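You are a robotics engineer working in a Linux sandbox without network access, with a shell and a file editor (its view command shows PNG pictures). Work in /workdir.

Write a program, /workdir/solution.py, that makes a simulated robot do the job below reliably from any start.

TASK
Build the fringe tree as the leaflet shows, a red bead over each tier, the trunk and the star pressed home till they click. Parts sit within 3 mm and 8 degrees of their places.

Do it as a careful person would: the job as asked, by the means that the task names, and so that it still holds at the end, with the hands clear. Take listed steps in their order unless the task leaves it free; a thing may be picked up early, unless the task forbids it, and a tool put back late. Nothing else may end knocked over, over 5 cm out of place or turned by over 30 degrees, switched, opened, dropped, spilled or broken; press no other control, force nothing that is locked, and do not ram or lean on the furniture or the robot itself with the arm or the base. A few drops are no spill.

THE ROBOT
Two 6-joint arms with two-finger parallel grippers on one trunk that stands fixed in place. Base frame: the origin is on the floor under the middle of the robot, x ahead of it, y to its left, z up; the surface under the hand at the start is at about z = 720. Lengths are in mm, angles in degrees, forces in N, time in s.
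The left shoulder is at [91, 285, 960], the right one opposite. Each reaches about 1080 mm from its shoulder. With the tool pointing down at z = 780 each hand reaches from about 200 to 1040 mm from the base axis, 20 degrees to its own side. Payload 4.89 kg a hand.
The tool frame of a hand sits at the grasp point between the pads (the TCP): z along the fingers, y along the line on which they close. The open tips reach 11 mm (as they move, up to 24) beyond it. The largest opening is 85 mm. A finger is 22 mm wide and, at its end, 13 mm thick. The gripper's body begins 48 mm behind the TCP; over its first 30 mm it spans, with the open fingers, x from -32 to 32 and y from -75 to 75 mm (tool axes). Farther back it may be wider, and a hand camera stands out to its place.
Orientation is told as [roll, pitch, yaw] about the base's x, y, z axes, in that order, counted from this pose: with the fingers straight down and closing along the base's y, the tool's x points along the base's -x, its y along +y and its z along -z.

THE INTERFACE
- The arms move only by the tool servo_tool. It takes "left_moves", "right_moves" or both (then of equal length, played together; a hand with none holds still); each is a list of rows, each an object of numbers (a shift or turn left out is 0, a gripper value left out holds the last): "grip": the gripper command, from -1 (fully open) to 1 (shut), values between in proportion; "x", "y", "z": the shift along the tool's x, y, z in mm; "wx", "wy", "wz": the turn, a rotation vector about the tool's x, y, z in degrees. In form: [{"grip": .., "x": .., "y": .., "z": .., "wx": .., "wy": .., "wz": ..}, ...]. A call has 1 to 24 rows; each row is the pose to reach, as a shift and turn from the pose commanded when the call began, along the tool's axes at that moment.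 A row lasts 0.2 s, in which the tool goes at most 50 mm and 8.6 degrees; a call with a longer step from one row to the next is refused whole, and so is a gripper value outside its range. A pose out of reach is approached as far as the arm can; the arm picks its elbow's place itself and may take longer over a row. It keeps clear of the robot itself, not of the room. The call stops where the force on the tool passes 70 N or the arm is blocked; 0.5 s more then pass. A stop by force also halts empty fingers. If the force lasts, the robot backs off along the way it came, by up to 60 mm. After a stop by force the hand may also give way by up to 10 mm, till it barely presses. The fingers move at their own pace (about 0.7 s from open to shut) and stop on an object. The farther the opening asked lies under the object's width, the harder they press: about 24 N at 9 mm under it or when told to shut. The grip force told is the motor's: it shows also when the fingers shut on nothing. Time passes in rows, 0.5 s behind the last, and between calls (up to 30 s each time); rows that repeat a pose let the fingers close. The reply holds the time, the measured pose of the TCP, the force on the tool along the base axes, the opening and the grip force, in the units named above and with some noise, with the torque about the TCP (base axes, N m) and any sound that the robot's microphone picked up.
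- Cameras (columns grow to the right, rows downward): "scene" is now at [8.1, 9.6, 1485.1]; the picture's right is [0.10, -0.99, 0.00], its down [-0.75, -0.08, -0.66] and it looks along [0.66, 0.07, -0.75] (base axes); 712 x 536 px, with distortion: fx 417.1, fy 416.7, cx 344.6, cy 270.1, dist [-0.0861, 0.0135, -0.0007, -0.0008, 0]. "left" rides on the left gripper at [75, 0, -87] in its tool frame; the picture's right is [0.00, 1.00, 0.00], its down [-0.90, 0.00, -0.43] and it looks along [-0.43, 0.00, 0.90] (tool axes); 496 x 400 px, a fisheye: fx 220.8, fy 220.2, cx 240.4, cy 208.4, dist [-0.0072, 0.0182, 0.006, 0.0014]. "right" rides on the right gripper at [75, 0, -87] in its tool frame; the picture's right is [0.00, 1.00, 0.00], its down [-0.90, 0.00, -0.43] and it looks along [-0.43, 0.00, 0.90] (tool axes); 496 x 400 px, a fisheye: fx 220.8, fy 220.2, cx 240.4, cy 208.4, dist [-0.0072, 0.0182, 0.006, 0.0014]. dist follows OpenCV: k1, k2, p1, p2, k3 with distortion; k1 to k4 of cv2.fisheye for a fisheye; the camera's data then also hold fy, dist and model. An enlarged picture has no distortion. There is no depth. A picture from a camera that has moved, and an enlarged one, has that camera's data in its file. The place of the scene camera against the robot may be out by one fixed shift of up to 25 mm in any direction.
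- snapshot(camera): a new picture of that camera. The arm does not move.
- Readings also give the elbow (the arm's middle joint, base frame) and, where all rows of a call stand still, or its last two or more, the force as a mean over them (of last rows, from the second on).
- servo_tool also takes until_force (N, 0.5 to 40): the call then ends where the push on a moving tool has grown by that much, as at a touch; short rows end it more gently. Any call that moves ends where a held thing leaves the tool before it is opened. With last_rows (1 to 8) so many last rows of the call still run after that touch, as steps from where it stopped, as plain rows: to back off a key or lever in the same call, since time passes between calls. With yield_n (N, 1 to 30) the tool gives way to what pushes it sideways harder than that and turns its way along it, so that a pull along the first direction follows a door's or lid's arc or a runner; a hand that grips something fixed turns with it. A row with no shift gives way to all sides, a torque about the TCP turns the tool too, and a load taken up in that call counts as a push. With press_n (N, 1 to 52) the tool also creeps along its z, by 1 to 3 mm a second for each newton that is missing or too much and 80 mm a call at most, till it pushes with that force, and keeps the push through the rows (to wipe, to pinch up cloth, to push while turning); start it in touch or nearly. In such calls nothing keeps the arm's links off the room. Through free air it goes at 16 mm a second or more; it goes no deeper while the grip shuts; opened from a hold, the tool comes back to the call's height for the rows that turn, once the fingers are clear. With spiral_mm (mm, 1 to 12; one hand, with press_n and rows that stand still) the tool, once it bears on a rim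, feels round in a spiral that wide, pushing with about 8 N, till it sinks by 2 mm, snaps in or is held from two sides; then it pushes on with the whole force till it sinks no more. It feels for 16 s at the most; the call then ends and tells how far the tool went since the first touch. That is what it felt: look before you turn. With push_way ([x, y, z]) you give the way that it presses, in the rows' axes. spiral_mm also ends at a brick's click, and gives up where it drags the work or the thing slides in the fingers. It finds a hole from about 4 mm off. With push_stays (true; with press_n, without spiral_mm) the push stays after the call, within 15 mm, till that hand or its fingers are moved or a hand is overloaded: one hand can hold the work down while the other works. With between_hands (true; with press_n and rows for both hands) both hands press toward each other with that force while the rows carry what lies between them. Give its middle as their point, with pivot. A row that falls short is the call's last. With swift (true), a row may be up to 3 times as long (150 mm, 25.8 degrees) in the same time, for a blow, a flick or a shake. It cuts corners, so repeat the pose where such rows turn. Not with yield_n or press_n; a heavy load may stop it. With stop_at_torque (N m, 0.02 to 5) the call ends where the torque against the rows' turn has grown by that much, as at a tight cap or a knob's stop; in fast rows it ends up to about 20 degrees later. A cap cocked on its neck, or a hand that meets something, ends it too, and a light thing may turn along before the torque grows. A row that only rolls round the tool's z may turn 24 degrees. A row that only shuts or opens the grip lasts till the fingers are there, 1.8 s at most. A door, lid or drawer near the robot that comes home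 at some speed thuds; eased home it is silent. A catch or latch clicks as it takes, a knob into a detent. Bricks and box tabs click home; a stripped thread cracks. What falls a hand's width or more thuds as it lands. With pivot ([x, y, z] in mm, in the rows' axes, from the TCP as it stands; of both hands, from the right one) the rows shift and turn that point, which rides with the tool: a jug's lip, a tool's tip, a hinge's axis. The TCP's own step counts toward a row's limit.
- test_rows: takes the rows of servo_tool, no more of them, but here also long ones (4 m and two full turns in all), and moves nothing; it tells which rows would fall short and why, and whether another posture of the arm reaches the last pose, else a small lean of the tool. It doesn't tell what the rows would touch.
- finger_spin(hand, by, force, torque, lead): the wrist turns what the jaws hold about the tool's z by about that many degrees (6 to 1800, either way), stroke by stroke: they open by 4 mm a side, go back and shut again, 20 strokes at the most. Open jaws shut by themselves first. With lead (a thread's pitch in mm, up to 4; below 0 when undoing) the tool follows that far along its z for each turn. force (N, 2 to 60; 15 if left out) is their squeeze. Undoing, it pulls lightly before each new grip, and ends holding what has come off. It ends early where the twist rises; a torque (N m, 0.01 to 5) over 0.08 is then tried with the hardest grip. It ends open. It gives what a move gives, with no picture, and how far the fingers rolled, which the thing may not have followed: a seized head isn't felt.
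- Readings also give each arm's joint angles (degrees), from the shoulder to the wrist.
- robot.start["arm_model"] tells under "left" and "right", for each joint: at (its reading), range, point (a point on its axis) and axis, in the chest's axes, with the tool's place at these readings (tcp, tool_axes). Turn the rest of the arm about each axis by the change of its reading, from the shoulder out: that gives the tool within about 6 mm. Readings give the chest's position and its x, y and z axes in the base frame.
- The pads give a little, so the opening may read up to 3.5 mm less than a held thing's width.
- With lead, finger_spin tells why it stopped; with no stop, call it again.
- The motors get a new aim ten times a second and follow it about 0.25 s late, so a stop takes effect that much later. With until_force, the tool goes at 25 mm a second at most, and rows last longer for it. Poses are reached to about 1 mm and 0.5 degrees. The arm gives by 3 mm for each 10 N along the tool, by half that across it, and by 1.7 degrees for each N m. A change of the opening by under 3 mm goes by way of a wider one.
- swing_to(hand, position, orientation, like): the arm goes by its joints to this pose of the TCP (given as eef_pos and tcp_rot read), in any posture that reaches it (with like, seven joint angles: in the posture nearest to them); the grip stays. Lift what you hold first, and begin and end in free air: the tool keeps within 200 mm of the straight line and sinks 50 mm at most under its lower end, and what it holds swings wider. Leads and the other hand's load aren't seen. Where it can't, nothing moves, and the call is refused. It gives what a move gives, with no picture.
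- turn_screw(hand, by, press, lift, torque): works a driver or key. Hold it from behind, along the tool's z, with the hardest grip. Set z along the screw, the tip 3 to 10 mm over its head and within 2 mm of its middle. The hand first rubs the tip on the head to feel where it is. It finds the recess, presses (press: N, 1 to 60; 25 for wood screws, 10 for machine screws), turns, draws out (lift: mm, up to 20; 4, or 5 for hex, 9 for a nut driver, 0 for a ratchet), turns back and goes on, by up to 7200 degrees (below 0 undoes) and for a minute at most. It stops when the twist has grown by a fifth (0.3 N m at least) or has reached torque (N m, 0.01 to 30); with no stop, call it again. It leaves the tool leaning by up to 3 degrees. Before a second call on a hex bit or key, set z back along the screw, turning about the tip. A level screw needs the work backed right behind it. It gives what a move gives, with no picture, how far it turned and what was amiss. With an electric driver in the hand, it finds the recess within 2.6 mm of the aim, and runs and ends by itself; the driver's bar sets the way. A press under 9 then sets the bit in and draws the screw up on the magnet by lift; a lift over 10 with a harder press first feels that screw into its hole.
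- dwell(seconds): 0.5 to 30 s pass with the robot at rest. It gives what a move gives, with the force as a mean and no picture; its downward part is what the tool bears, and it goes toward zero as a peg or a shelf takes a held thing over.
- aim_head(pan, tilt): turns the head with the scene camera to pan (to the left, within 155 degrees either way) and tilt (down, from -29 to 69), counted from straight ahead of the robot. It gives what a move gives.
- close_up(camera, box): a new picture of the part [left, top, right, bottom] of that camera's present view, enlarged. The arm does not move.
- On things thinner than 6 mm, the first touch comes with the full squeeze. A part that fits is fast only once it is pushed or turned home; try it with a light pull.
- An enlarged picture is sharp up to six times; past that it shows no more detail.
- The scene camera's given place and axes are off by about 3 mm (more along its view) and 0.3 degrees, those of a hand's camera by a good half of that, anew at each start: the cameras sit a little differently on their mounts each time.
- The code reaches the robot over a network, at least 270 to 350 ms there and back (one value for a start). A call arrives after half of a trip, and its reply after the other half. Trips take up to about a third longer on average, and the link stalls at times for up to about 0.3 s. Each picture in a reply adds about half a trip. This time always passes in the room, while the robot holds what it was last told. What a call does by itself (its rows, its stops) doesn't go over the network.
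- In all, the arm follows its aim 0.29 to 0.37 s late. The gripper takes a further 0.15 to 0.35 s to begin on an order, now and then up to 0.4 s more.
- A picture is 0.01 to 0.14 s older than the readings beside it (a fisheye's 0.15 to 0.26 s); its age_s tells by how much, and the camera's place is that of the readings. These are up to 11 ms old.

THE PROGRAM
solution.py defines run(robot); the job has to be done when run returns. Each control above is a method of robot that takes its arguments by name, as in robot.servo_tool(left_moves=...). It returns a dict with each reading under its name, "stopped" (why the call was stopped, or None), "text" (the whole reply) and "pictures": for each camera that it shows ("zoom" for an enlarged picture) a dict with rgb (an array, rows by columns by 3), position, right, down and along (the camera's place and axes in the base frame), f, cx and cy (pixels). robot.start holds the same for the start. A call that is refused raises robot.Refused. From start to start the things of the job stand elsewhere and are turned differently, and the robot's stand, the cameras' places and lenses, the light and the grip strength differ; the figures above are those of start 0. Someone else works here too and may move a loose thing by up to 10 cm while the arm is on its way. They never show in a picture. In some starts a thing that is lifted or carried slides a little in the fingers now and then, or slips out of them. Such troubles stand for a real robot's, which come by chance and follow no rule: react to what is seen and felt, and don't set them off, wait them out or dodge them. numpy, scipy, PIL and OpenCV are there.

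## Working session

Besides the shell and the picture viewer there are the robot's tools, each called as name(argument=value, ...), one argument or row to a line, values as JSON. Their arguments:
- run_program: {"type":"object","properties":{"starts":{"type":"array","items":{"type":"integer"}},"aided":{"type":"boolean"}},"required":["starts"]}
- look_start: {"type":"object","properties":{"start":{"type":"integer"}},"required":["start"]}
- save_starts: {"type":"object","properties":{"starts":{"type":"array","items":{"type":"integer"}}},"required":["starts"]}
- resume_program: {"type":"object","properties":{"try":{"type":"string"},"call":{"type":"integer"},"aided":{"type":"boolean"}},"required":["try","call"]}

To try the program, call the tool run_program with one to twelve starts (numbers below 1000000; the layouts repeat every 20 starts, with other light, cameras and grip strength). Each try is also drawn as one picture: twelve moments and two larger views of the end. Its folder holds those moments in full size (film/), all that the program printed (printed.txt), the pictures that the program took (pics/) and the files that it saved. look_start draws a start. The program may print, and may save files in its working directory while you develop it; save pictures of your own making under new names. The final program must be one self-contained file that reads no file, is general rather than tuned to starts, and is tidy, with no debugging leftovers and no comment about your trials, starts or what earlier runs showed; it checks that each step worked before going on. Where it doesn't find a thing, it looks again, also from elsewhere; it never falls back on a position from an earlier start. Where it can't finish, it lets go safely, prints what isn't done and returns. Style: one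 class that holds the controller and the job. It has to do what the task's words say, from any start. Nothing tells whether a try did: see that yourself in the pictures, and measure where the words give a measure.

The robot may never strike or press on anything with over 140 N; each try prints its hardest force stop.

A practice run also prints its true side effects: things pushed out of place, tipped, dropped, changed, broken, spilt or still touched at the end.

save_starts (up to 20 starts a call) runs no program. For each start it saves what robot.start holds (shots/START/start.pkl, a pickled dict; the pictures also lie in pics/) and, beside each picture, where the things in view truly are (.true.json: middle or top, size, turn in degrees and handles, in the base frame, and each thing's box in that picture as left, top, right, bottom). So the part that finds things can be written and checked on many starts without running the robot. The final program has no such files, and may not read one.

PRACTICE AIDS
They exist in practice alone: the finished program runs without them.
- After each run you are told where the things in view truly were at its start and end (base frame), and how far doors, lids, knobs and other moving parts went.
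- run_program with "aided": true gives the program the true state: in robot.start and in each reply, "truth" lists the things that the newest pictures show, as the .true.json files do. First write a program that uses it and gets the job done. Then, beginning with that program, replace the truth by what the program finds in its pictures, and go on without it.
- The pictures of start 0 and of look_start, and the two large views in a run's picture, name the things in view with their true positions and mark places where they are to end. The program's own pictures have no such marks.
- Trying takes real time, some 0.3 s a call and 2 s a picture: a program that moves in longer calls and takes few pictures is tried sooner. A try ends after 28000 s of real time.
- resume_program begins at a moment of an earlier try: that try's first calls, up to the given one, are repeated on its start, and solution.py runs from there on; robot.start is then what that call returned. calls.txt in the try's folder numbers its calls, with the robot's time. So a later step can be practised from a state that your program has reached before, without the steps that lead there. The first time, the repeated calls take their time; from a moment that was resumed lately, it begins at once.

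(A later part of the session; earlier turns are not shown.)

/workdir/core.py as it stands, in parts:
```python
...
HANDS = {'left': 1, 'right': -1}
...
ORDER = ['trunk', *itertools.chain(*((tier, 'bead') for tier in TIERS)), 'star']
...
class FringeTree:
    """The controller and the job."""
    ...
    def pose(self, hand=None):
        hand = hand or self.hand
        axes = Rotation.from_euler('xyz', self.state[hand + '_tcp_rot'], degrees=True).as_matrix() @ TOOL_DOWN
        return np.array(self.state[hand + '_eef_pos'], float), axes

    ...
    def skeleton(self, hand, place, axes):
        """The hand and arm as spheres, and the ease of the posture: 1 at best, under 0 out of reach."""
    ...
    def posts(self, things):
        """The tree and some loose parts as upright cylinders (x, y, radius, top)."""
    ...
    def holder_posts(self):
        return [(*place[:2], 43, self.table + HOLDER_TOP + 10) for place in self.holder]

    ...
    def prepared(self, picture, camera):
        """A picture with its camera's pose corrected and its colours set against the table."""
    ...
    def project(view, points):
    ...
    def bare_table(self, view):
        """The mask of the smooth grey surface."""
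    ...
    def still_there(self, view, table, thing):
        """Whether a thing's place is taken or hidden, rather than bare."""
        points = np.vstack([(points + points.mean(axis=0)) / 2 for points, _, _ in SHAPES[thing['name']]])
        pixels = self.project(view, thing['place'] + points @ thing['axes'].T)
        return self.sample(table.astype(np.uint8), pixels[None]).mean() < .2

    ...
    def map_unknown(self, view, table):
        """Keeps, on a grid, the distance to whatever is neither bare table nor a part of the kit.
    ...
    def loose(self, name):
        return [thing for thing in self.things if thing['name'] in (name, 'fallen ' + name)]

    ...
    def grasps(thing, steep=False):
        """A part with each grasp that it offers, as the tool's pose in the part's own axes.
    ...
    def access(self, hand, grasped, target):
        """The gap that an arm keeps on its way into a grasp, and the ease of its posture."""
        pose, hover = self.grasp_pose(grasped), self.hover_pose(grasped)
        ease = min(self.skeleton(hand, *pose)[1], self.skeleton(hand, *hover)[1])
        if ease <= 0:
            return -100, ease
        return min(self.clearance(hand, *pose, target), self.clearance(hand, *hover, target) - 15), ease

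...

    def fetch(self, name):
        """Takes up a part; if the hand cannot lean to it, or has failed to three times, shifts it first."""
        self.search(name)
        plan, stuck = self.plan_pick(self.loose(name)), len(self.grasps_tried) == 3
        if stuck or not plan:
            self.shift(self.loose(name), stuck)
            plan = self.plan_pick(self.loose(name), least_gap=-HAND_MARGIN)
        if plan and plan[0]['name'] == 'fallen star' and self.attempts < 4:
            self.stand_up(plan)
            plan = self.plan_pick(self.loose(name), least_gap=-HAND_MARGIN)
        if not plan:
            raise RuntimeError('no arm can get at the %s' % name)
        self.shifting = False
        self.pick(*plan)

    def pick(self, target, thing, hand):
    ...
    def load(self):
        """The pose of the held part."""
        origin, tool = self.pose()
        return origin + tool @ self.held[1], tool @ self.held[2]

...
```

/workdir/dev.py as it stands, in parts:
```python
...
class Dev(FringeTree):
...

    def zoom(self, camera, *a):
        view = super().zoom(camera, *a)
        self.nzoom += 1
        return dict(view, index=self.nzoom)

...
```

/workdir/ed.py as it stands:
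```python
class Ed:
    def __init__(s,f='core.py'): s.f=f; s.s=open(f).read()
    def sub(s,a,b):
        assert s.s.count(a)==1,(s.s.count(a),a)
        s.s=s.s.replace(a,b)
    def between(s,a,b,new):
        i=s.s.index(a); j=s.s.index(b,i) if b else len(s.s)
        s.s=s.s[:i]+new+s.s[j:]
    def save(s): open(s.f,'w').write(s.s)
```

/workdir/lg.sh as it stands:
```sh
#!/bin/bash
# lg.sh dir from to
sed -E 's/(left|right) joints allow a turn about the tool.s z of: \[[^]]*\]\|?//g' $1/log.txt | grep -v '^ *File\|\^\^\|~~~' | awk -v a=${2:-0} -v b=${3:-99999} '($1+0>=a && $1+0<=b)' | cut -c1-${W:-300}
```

View /workdir/m1.png

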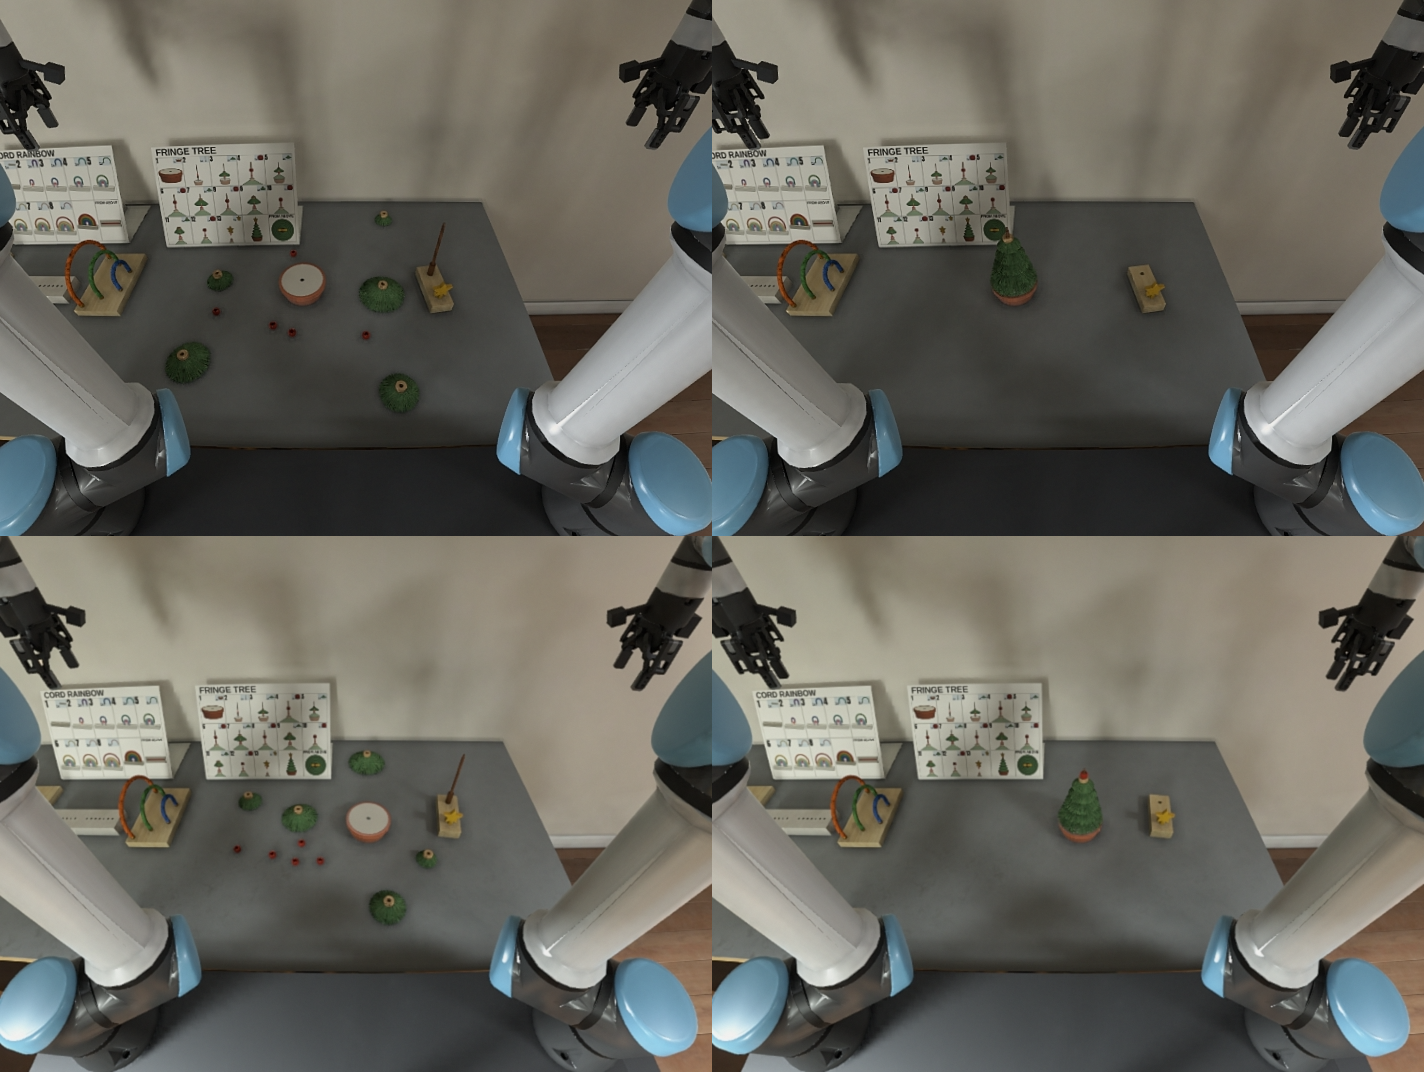

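```bash
cd /workdir && python - <<'E'
from ed import Ed
e=Ed('dev.py')
e.sub('''    def zoom(self, camera, *a):''','''    def fetch(self, name):
        self.dump('fetch')
        super().fetch(name)

    def make_room(self):
        self.dump('room')
        super().make_room()

    def dump(self, what):
        state = {k: v for k, v in self.__dict__.items() if k != 'robot'}
        state['state'] = {k: v for k, v in self.state.items() if k != 'pictures'}
        state['unknown'] = self.unknown.astype('f4')
        pickle.dump(state, open('state_%s_%02d_%d.pkl' % (what, len(self.done), self.attempts), 'wb'))

    def zoom(self, camera, *a):''')
e.save()
E
cat core.py dev.py > solution.py
```

```text
(no output)
```

run_program(
  starts=[112,121,113,122],
  aided=true,
)

```text
start 112: the program ran to its end; ended at 757 s after 355 calls; force stops 0; side effects: none; picture: runs/029_start112/film.png
truly, at the start (base frame, mm): tree stand middle [598.0, 110.0, 743.0], turned 6.0 degrees; largest fringe tier middle [581.0, -105.0, 744.0], turned -90.0 degrees; spacer bead middle [732.0, 150.0, 727.0], turned -40.0 degrees; large fringe tier middle [376.0, 375.0, 742.0], turned -33.0 degrees; spacer bead middle [457.0, 129.0, 727.0], turned -43.0 degrees; medium fringe tier middle [303.0, -125.0, 740.0], turned -116.0 degrees; spacer bead middle [449.0, -56.0, 727.0], turned -98.0 degrees; small fringe tier middle [631.0, 353.0, 738.0], turned -118.0 degrees; spacer bead middle [520.0, 337.0, 727.0], turned 67.0 degrees; smallest fringe tier middle [891.0, -133.0, 736.0], turned -45.0 degrees; spacer bead middle [478.0, 180.0, 727.0], turned -99.0 degrees; tree trunk middle [631.0, -243.0, 832.0], turned -81.0 degrees; wooden star middle [552.0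, -255.0, 779.0], turned -81.0 degrees; trunk holder middle [592.0, -249.0, 740.0], turned -81.0 degrees; tree leaflet middle [867.0, 348.0, 853.0], turned -89.0 degrees
truly, at the end (base frame, mm): tree stand middle [596.0, 59.0, 743.0], turned 10.0 degrees; largest fringe tier middle [596.0, 60.0, 794.0], turned -81.0 degrees; spacer bead middle [596.0, 60.0, 933.0], turned 169.0 degrees; large fringe tier middle [596.0, 60.0, 823.0], turned 7.0 degrees; spacer bead middle [596.0, 59.0, 853.0], turned -43.0 degrees; medium fringe tier middle [596.0, 60.0, 852.0], turned -117.0 degrees; spacer bead middle [596.0, 59.0, 880.0], turned -115.0 degrees; small fringe tier middle [596.0, 59.0, 881.0], turned -127.0 degrees; spacer bead middle [595.0, 60.0, 907.0], turned 67.0 degrees; smallest fringe tier middle [596.0, 60.0, 910.0], turned -46.0 degrees; spacer bead middle [596.0, 60.0, 826.0], turned -101.0 degrees; tree trunk middle [596.0, 59.0, 848.0], turned -91.0 degrees; wooden star middle [596.0, 59.0, 973.0], turned -90.0 degrees; orange cord arch middle [615.0, 709.0, 798.0], turned 0.0 degrees; green cord arch middle [615.0, 665.0, 784.0], turned 0.0 degrees; blue cord arch middle [615.0, 621.0, 770.0], turned 0.0 degrees
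the left camera does not find the stand

start 121: the program ran to its end; ended at 553 s after 273 calls; force stops 0; side effects: none; picture: runs/029_start121/film.png
truly, at the start (base frame, mm): tree stand middle [582.0, -63.0, 743.0], turned -172.0 degrees; largest fringe tier middle [865.0, -71.0, 744.0], turned 62.0 degrees; spacer bead middle [522.0, 124.0, 727.0], turned -34.0 degrees; large fringe tier middle [618.0, 139.0, 742.0], turned -172.0 degrees; spacer bead middle [465.0, 69.0, 727.0], turned -37.0 degrees; medium fringe tier middle [336.0, -102.0, 740.0], turned -14.0 degrees; spacer bead middle [500.0, 301.0, 727.0], turned -133.0 degrees; small fringe tier middle [682.0, 301.0, 738.0], turned -172.0 degrees; spacer bead middle [483.0, 200.0, 727.0], turned -14.0 degrees; smallest fringe tier middle [473.0, -219.0, 736.0], turned 21.0 degrees; spacer bead middle [462.0, 135.0, 727.0], turned 65.0 degrees; tree trunk middle [656.0, -308.0, 832.0], turned -97.0 degrees; wooden star middle [576.0, -298.0, 779.0], turned -97.0 degrees; trunk holder middle [616.0, -303.0, 740.0], turned -97.0 degrees; tree leaflet middle [879.0, 260.0, 853.0], turned -90.0 degrees; blue cord arch middle [615.0, 521.0, 770.0], turned 0.0 degrees
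truly, at the end (base frame, mm): tree stand middle [581.0, -63.0, 743.0], turned -172.0 degrees; largest fringe tier middle [582.0, -64.0, 794.0], turned 62.0 degrees; large fringe tier middle [495.0, 98.0, 744.0], turned -151.0 degrees; spacer bead middle [582.0, -63.0, 826.0], turned -34.0 degrees; medium fringe tier middle [336.0, -102.0, 740.0], turned -14.0 degrees; spacer bead middle [500.0, 301.0, 727.0], turned -133.0 degrees; small fringe tier middle [682.0, 301.0, 738.0], turned -172.0 degrees; spacer bead middle [483.0, 200.0, 727.0], turned -14.0 degrees; smallest fringe tier middle [473.0, -219.0, 736.0], turned 21.0 degrees; spacer bead middle [458.0, 140.0, 727.0], turned 70.0 degrees; tree trunk middle [581.0, -63.0, 848.0], turned -157.0 degrees; wooden star middle [576.0, -298.0, 779.0], turned -98.0 degrees; orange cord arch middle [615.0, 609.0, 798.0], turned 0.0 degrees; green cord arch middle [615.0, 565.0, 784.0], turned 0.0 degrees; blue cord arch middle [615.0, 521.0, 770.0], turned 0.0 degrees
the large tier slipped out of the fingers
no large tier is to be seen
no large tier is to be seen
no large tier is to be seen
no large tier is to be seen
no large tier is to be seen
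no large tier is to be seen
not mounted: large tier, bead, medium tier, bead, small tier, bead, smallest tier, bead, star

start 113: the program ran to its end; ended at 750 s after 350 calls; force stops 0; side effects: none; picture: runs/029_start113/film.png
truly, at the start (base frame, mm): tree stand middle [667.0, 61.0, 743.0], turned -109.0 degrees; largest fringe tier middle [856.0, -10.0, 744.0], turned 4.0 degrees; spacer bead middle [431.0, 175.0, 727.0], turned -5.0 degrees; large fringe tier middle [710.0, 247.0, 742.0], turned 123.0 degrees; spacer bead middle [511.0, 27.0, 727.0], turned -26.0 degrees; medium fringe tier middle [557.0, -113.0, 740.0], turned 12.0 degrees; spacer bead middle [554.0, 211.0, 727.0], turned 75.0 degrees; small fringe tier middle [682.0, 437.0, 738.0], turned 168.0 degrees; spacer bead middle [473.0, 326.0, 727.0], turned -68.0 degrees; smallest fringe tier middle [678.0, -123.0, 736.0], turned 60.0 degrees; spacer bead middle [762.0, 458.0, 727.0], turned -153.0 degrees; tree trunk middle [758.0, -243.0, 832.0], turned -91.0 degrees; wooden star middle [678.0, -241.0, 779.0], turned -91.0 degrees; blue cord arch middle [665.0, 621.0, 770.0], turned 0.0 degrees; trunk holder middle [718.0, -242.0, 740.0], turned -91.0 degrees; green cord arch middle [665.0, 665.0, 784.0], turned 0.0 degrees
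truly, at the end (base frame, mm): tree stand middle [667.0, 61.0, 743.0], turned -110.0 degrees; largest fringe tier middle [667.0, 61.0, 794.0], turned 3.0 degrees; spacer bead middle [667.0, 61.0, 907.0], turned -8.0 degrees; large fringe tier middle [667.0, 61.0, 823.0], turned 123.0 degrees; spacer bead middle [667.0, 61.0, 826.0], turned -31.0 degrees; medium fringe tier middle [667.0, 61.0, 852.0], turned -48.0 degrees; spacer bead middle [667.0, 61.0, 853.0], turned 76.0 degrees; small fringe tier middle [667.0, 61.0, 881.0], turned 137.0 degrees; spacer bead middle [667.0, 61.0, 880.0], turned -58.0 degrees; smallest fringe tier middle [667.0, 61.0, 910.0], turned 59.0 degrees; spacer bead middle [666.0, 61.0, 933.0], turned -161.0 degrees; tree trunk middle [667.0, 61.0, 848.0], turned -82.0 degrees; wooden star middle [667.0, 61.0, 973.0], turned -90.0 degrees; orange cord arch middle [665.0, 709.0, 798.0], turned 0.0 degrees; green cord arch middle [665.0, 665.0, 784.0], turned 0.0 degrees; blue cord arch middle [665.0, 621.0, 770.0], turned 0.0 degrees
the bead did not reach its seat

start 122: the program ran to its end; ended at 789 s after 365 calls; force stops 0; side effects: none; picture: runs/029_start122/film.png
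truly, at the start (base frame, mm): tree stand middle [533.0, 101.0, 743.0], turned 72.0 degrees; largest fringe tier middle [787.0, -120.0, 744.0], turned -97.0 degrees; spacer bead middle [769.0, -16.0, 727.0], turned -29.0 degrees; large fringe tier middle [719.0, 140.0, 742.0], turned 41.0 degrees; spacer bead middle [743.0, 397.0, 727.0], turned 159.0 degrees; medium fringe tier middle [613.0, -143.0, 740.0], turned 132.0 degrees; spacer bead middle [658.0, -40.0, 727.0], turned -145.0 degrees; small fringe tier middle [668.0, 298.0, 738.0], turned -174.0 degrees; spacer bead middle [471.0, 223.0, 727.0], turned 26.0 degrees; smallest fringe tier middle [425.0, -246.0, 736.0], turned -98.0 degrees; spacer bead middle [553.0, 371.0, 727.0], turned 46.0 degrees; tree trunk middle [666.0, -330.0, 832.0], turned -56.0 degrees; wooden star middle [600.0, -376.0, 779.0], turned -56.0 degrees; trunk holder middle [633.0, -353.0, 740.0], turned -56.0 degrees; tree leaflet middle [929.0, 260.0, 853.0], turned -90.0 degrees
truly, at the end (base frame, mm): tree stand middle [533.0, 101.0, 743.0], turned 72.0 degrees; largest fringe tier middle [533.0, 100.0, 794.0], turned -96.0 degrees; spacer bead middle [533.0, 100.0, 880.0], turned -30.0 degrees; large fringe tier middle [533.0, 101.0, 823.0], turned 42.0 degrees; spacer bead middle [532.0, 100.0, 907.0], turned 162.0 degrees; medium fringe tier middle [533.0, 100.0, 852.0], turned 133.0 degrees; spacer bead middle [533.0, 100.0, 853.0], turned -131.0 degrees; small fringe tier middle [532.0, 100.0, 881.0], turned 136.0 degrees; spacer bead middle [533.0, 100.0, 826.0], turned 35.0 degrees; smallest fringe tier middle [533.0, 101.0, 910.0], turned -98.0 degrees; spacer bead middle [533.0, 100.0, 933.0], turned -22.0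 degrees; tree trunk middle [533.0, 101.0, 848.0], turned -86.0 degrees; wooden star middle [533.0, 101.0, 973.0], turned -90.0 degrees; orange cord arch middle [665.0, 609.0, 798.0], turned 0.0 degrees; green cord arch middle [665.0, 565.0, 784.0], turned 0.0 degrees; blue cord arch middle [665.0, 521.0, 770.0], turned 0.0 degrees
the bead is not seen in the fingers
the bead is not seen in the fingers
the bead is not seen in the fingers
```

```bash
cd /workdir && cp core.py solution.py; cat > st.py <<'E'
import pickle,glob,sys
from core import *
def state(path):
    j=FringeTree.__new__(FringeTree); j.__dict__.update(pickle.load(open(path,'rb'))); return j
def umap(j,ks=(0,2,4,8)):
    ims=[]
    for k in ks:
        im=np.dstack([np.clip(j.unknown[...,k]*2,0,255).astype('u1')]*3); im[j.unknown[...,k]==0]=(0,0,160)
        im=cv2.resize(im,None,fx=3,fy=3,interpolation=0)
        for x,y,r,top in j.holder_posts()+j.posts(j.things):
            cv2.circle(im,(int((y+1000)*.3),int(x*.3)),int(r*.3),(0,200,0),1)
        ims.append(im[::-1,::-1])
    return ims
if __name__=='__main__':
    rows=[np.hstack(umap(state(p),(0,3))) for p in sys.argv[1:]]
    cv2.imwrite('m1.png',np.vstack(rows))
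E
ls runs/029_start121/*.pkl runs/029_start112/*.pkl; python st.py runs/029_start121/state_room_00_0.pkl runs/029_start121/state_fetch_03_0.pkl runs/029_start112/state_fetch_10_0.pkl; grep -n 'things\|-> ' runs/029_start121/log.txt | grep -v 'load' | cut -c1-260 | head -24
```

```text
runs/029_start112/fits.pkl
runs/029_start112/state_fetch_00_0.pkl
runs/029_start112/state_fetch_01_0.pkl
runs/029_start112/state_fetch_02_0.pkl
runs/029_start112/state_fetch_03_0.pkl
runs/029_start112/state_fetch_04_0.pkl
runs/029_start112/state_fetch_05_0.pkl
runs/029_start112/state_fetch_06_0.pkl
runs/029_start112/state_fetch_07_0.pkl
runs/029_start112/state_fetch_08_0.pkl
runs/029_start112/state_fetch_09_0.pkl
runs/029_start112/state_fetch_10_0.pkl
runs/029_start112/state_fetch_11_0.pkl
runs/029_start121/fits.pkl
runs/029_start121/state_fetch_00_0.pkl
runs/029_start121/state_fetch_01_0.pkl
runs/029_start121/state_fetch_02_0.pkl
runs/029_start121/state_fetch_03_0.pkl
runs/029_start121/state_fetch_03_1.pkl
runs/029_start121/state_fetch_03_2.pkl
runs/029_start121/state_fetch_03_3.pkl
runs/029_start121/state_fetch_03_4.pkl
runs/029_start121/state_fetch_03_5.pkl
runs/029_start121/state_fetch_03_6.pkl
6:   5   10.7    REC stand scene [735.0, -343.0] -> None 0.2s 0.05 #1 stand ERR [148.7, -259.2, -2.9] tilt 0/0
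7:   6   10.7    REC stand scene [591.0, -71.0] -> stand 0.2s 1.00 #2 stand ERR [18.0, -4.6, -14.4] tilt 0/0
8:   7   10.7    REC tier scene [458.0, -214.0] -> smallest tier 1.1s 0.93 #3 smallest tier ERR [7.4, -1.2, 0.5] tilt 0/0; 0.47 #4 small tier 
9:   8   10.7    REC tier scene [332.0, -102.0] -> medium tier 1.1s 0.90 #9 medium tier ERR [9.3, -2.3, -0.0] tilt 0/0; 0.45 #10 large tier 
10:   9   10.7    REC tier scene [601.0, 128.0] -> large tier 0.7s 0.98 #13 large tier ERR [7.0, -5.1, -0.0] tilt 0/0; 0.51 #14 largest tier 
11:  10   10.7    REC tier scene [663.0, 281.0] -> small tier 0.5s 0.99 #15 small tier ERR [7.3, -7.0, -0.0] tilt 0/0; 0.50 #16 largest tier 
12:  11   10.7    REC tier scene [842.0, -65.0] -> largest tier 0.2s 0.90 #17 largest tier ERR [4.2, -4.2, -0.0] tilt 0/0
13:  12   10.7    REC bead scene [462.0, 64.0] -> fallen bead 0.2s 1.00 #21 fallen bead ERR [6.3, -4.4, 3.1] tilt 90/0; 0.73 #18 bead 
14:  13   10.7    REC bead scene [479.0, 192.0] -> bead 0.1s 0.90 #24 bead ERR [8.7, -4.8, 0.5] tilt 0/0
15:  14   10.7    REC bead scene [498.0, 289.0] -> bead 0.1s 0.96 #25 bead ERR [9.0, -5.8, 0.5] tilt 0/0
16:  15   10.7    REC bead scene [461.0, 129.0] -> bead 0.1s 0.96 #26 bead ERR [8.1, -4.0, 0.5] tilt 0/0
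17:  16   10.7    REC bead scene [518.0, 118.0] -> bead 0.1s 0.98 #27 bead ERR [8.0, -4.8, 0.5] tilt 0/0
18:  17   10.7    REC star scene [608.0, -309.0] -> star 0.8s 0.91 #32 star ERR [6.8, -1.0, 0.5] tilt 0/0
19:  18   10.7    REC trunk scene [683.0, -319.0] -> trunk 0.2s 0.95 #33 trunk ERR [5.5, -1.2, -0.0] tilt 0/0
20:  18   10.7   things smallest(480, -220) medium(345, -104) large(625, 133) small(689, 293) largest(869, -75) bead(471, 64) bead(491, 195) bead(508, 295) bead(470, 130) bead(529, 119) star(582, -299) trunk(661, -309) stand [600.0, -67.6, 751.6]
49:  41   74.5    REC tier scene [447.0, -215.0] -> smallest tier 1.8s 0.98 #45 smallest tier ERR [-2.8, -1.4, 1.0] tilt 0/0; 0.50 #46 small tier 
50:  42   74.5    REC tier scene [322.0, -98.0] -> medium tier 1.6s 0.97 #51 medium tier ERR [-3.5, -0.3, 0.5] tilt 0/0; 0.50 #53 largest tier 
51:  43   74.5    REC tier scene [594.0, 138.0] -> large tier 1.1s 0.99 #55 large tier ERR [-0.2, 1.7, 0.5] tilt 0/0; 0.52 #56 largest tier 
52:  44   74.5    REC tier scene [656.0, 291.0] -> small tier 0.7s 0.99 #57 small tier ERR [1.3, 2.8, 0.5] tilt 0/0; 0.50 #58 largest tier 
53:  45   74.5    REC tier scene [839.0, -62.0] -> largest tier 0.3s 0.95 #59 largest tier ERR [1.8, -1.5, 0.5] tilt 0/0
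54:  46   74.5    REC bead scene [469.0, 199.0] -> bead 0.1s 0.92 #60 bead ERR [-1.4, 3.1, 1.0] tilt 0/0
55:  47   74.5    REC bead scene [488.0, 299.0] -> bead 0.1s 0.88 #61 bead ERR [-0.8, 4.1, 1.0] tilt 0/0
56:  48   74.5    REC bead scene [451.0, 69.0] -> fallen bead 0.3s 1.00 #66 fallen bead ERR [-4.1, 1.0, 3.6] tilt 90/0; 0.75 #62 bead 
57:  49   74.5    REC bead scene [451.0, 136.0] -> bead 0.1s 0.94 #68 bead ERR [-2.4, 2.6, 1.0] tilt 0/0Traceback (most recent call last):
  File "/workdir/st.py", line 15, in <module>
    rows=[np.hstack(umap(state(p),(0,3))) for p in sys.argv[1:]]
                         ~~~~~^^^
  File "/workdir/st.py", line 4, in state
    j=FringeTree.__new__(FringeTree); j.__dict__.update(pickle.load(open(path,'rb'))); return j
                                                                    ~~~~^^^^^^^^^^^
FileNotFoundError: [Errno 2] No such file or directory: 'runs/029_start121/state_room_00_0.pkl'
```

View /workdir/m1.png

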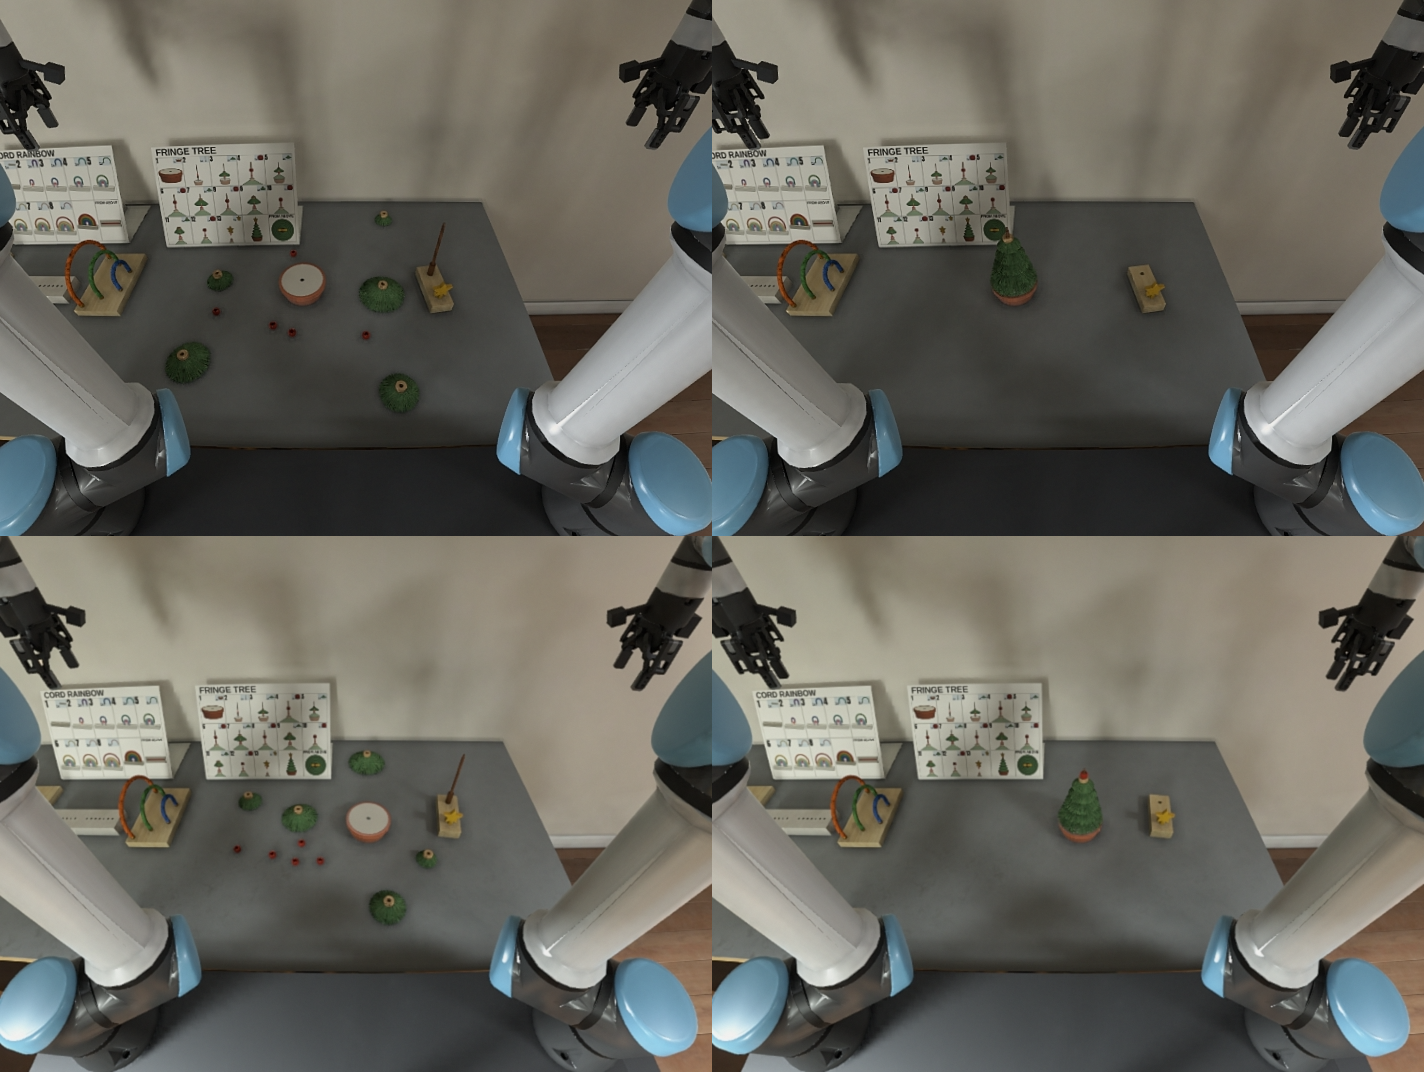

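```bash
cd /workdir && python st.py runs/029_start121/state_fetch_00_0.pkl runs/029_start121/state_fetch_03_0.pkl runs/029_start112/state_fetch_10_0.pkl; W=200 ./lg.sh runs/029_start112 19 30 | head -24;  grep  'things' runs/029_start121/log.txt | cut -c1-260 | head -8
```

```text
  19   11.0   FIT 34 sight_stand stand [610.3, 114.9, 752.5] moved [-0.2, -0.1, 0.1] turn [0.0, 0.0, -0.0] share 1.00 ERR [12.3, 4.9, -13.5] tilt 0/0
  19   11.0   calibrate left
  20   30.5      servo l 13  [527.8, 306.5, 898.6] F [0.2, -0.2, -0.9] w 85.1 0.1 
  21   30.5    FIT 35 sight_stand stand [598.1, 107.9, 763.6] moved [-12.4, -7.1, 11.2] turn [-0.0, -0.0, -0.0] share 1.00 ERR [0.1, -2.1, -2.4] tilt 0/0
  22   34.3      servo l 7  [573.7, 163.0, 823.3] F [-1.2, -0.7, 0.1] w 85.1 0.0 
  23   34.3    FIT 36 sight_stand stand [589.0, 111.1, 761.1] moved [-9.1, 3.2, -2.5] turn [0.0, 0.0, -0.0] share 0.00 ERR [-7.0, 52.1, -4.9] tilt 0/0
  23   34.3   !! prepare RuntimeError('the left camera does not find the stand')
  23   34.3  prepare
  24   40.1     servo l 17  [600.9, 571.3, 1201.8] F [-0.1, 0.6, -0.4] w 85.1 0.0 
  25   41.6      aim_head {'pan': 12, 'tilt': 49} 
  25   41.6   survey
  27   41.6    REC stand scene [604.0, 89.0] -> stand 0.3s 1.00 #37 stand ERR [12.9, 3.2, -14.0] tilt 0/0
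  28   41.6    REC tier scene [612.0, 336.0] -> small tier 1.6s 0.98 #39 small tier ERR [-0.0, 0.8, -0.0] tilt 0/0; 0.56 #40 medium tier 
  29   41.6    REC tier scene [299.0, -117.0] -> medium tier 1.6s 0.96 #44 medium tier ERR [5.5, 2.7, -0.0] tilt 0/0; 0.48 #45 large tier 
  30   41.6    REC tier scene [860.0, -121.0] -> smallest tier 0.7s 0.97 #47 smallest tier ERR [-1.3, 5.4, 0.5] tilt 0/0; 0.49 #49 large tier 
  18   10.7   things smallest(480, -220) medium(345, -104) large(625, 133) small(689, 293) largest(869, -75) bead(471, 64) bead(491, 195) bead(508, 295) bead(470, 130) bead(529, 119) star(582, -299) trunk(661, -309) stand [600.0, -67.6, 751.6]
  52   74.5   things smallest(470, -220) medium(332, -102) large(617, 140) small(683, 303) largest(866, -72) bead(481, 203) bead(499, 305) bead(460, 69) bead(459, 137) bead(520, 125) star(575, -300) trunk(655, -311) stand [580.9, -63.6, 766.5]
  73  136.8   things smallest(470, -220) medium(332, -102) large(617, 140) small(683, 303) largest(866, -72) bead(481, 203) bead(499, 305) bead(460, 69) bead(459, 137) bead(520, 125) star(575, -300) stand [580.9, -64.4, 766.5]
  96  186.5   things smallest(470, -220) medium(332, -102) large(617, 140) small(683, 303) bead(481, 203) bead(499, 305) bead(460, 69) bead(459, 137) bead(520, 125) star(575, -300) stand [580.7, -63.5, 766.5]
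 117  231.8   things smallest(470, -220) medium(332, -102) large(617, 140) small(683, 303) bead(481, 203) bead(499, 305) bead(459, 137) bead(520, 125) star(575, -300) stand [581.5, -63.0, 766.5]
 134  261.4   things smallest(470, -220) medium(332, -102) small(683, 303) bead(481, 203) bead(499, 305) bead(459, 137) bead(520, 125) star(575, -300) stand [581.3, -63.2, 766.5]
 158  308.7   things smallest(470, -220) medium(332, -102) small(683, 303) bead(481, 203) bead(499, 305) bead(459, 137) bead(520, 125) star(575, -300) stand [581.3, -63.2, 766.5]
 182  360.2   things smallest(470, -220) medium(332, -102) small(683, 303) bead(481, 203) bead(499, 305) bead(459, 137) bead(520, 125) star(575, -300) stand [581.3, -63.2, 766.5]
```

View /workdir/m1.png

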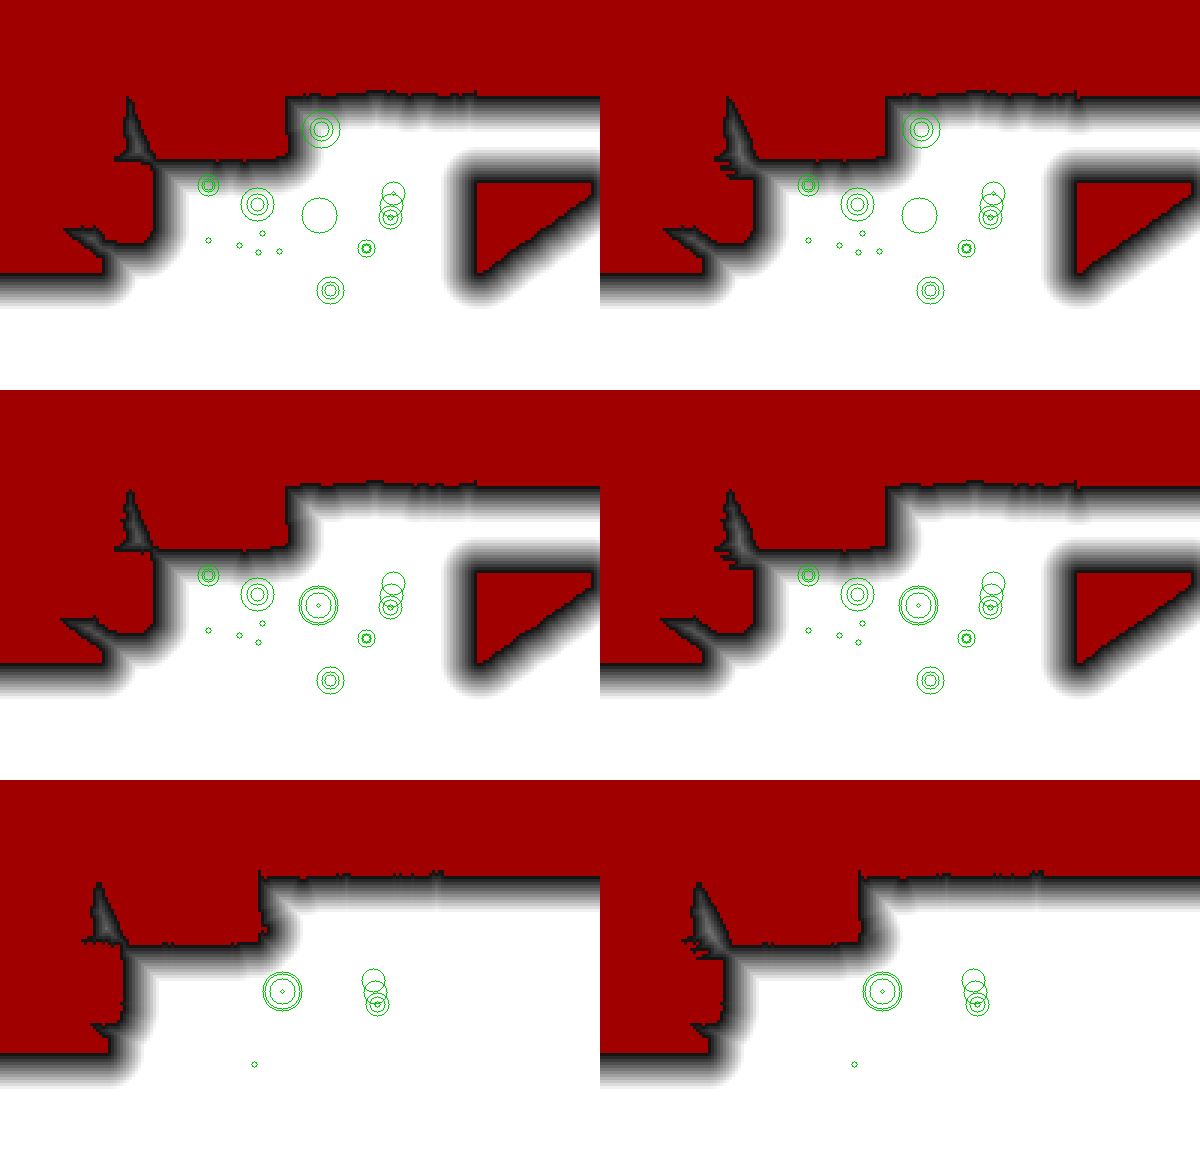

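```bash
cd /workdir && cat > t_r.py <<'E'
from st import *
import json
from PIL import Image
def pic(f):
    v=json.load(open(f[:-4]+'.json')); v['rgb']=np.array(Image.open(f).convert('RGB')); return v
if __name__=='__main__':
    ims=[]
    j=state('runs/029_start121/state_fetch_00_0.pkl')
    v=j.prepared(pic('runs/028_start121/pics/050_scene.png'),'scene'); m=j.bare_table(v); im=v['rgb'].copy(); im[m]=im[m]*.6+[0,0,100]
    for h in HANDS:
        for s in j.skeleton(h,*j.pose(h))[0]:
            d=(s[:3]-v['place'])@v['axes'][2]
            if d>50: cv2.circle(im,tuple(j.project(v,s[None,:3])[0].astype(int).tolist()),int(s[3]*v['f']/d),(255,255,0),1)
    ims.append(im)
    j=state('runs/029_start112/state_fetch_00_0.pkl'); j.stand=np.array([598,110,766.5]); j.unknown=None
    F=sorted(glob.glob('runs/028_start112/pics/*_scene.png'))[2:]
    print([(t['name'],t['place'].round()) for t in j.things])
    bead=min(j.loose('bead'),key=lambda t:np.linalg.norm(t['place'][:2]-[732,150]))
    for k,f in enumerate(F[:11]):
        j.done=ORDER[:k]
        v=j.prepared(pic(f),'scene'); m=j.bare_table(v)
        j.things=[t for t in j.things if j.still_there(v,m,t) and not (t['name']!='bead' and t['name'] in j.done)]
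        j.map_unknown(v,m)
        def best(steep): return max((j.access(h,g,bead)[0],h) for h in HANDS for g in j.grasps(bead,steep))
        now=best(False),best(True); T=j.things; j.done=ORDER[:-1]; j.things=[]; full=best(False); j.things=T; j.done=ORDER[:k]
        print(k,len(j.things),now,full)
        if k in (0,10): ims.append(cv2.resize(umap(j,(0,))[0][...,::-1],(712,536)))
    im=v['rgb'].copy(); im[m]=im[m]*.6+[0,0,100]; ims.append(im)
    Image.fromarray(np.vstack([np.hstack(ims[:2]),np.hstack(ims[2:])])).save('m1.png')
E
python t_r.py
```

```text
[('small tier', array([630., 357., 744.])), ('medium tier', array([ 301., -129.,  748.])), ('smallest tier', array([ 893., -134.,  741.])), ('largest tier', array([ 582., -107.,  756.])), ('large tier', array([372., 378., 752.])), ('bead', array([446., -58., 720.])), ('bead', array([476., 181., 720.])), ('bead', array([455., 129., 720.])), ('bead', array([518., 340., 720.])), ('star', array([ 553., -259.,  750.])), ('trunk', array([ 633., -246.,  726.])), ('bead', array([350., 150., 720.]))]
0 11 ((33.91770654482161, 'left'), (40.46900133426399, 'right')) (33.919644796208786, 'left')
1 10 ((33.91770654482161, 'left'), (40.46900133426399, 'right')) (33.919644796208786, 'left')
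2 9 ((33.91770654482161, 'left'), (40.46900133426399, 'right')) (33.919644796208786, 'left')
3 8 ((33.91770654482161, 'left'), (40.46900133426399, 'right')) (33.919644796208786, 'left')
4 7 ((33.91770654482161, 'left'), (40.46900133426399, 'right')) (33.919644796208786, 'left')
5 6 ((33.919644796208786, 'left'), (43.06450196074525, 'right')) (33.919644796208786, 'left')
6 5 ((33.919644796208786, 'left'), (43.06450196074525, 'right')) (33.919644796208786, 'left')
7 4 ((33.919644796208786, 'left'), (43.06450196074525, 'right')) (33.919644796208786, 'left')
8 3 ((33.919644796208786, 'left'), (43.06450196074525, 'right')) (33.919644796208786, 'left')
9 2 ((33.919644796208786, 'left'), (43.06450196074525, 'right')) (33.919644796208786, 'left')
10 1 ((33.919644796208786, 'left'), (43.06450196074525, 'right')) (33.919644796208786, 'left')
```

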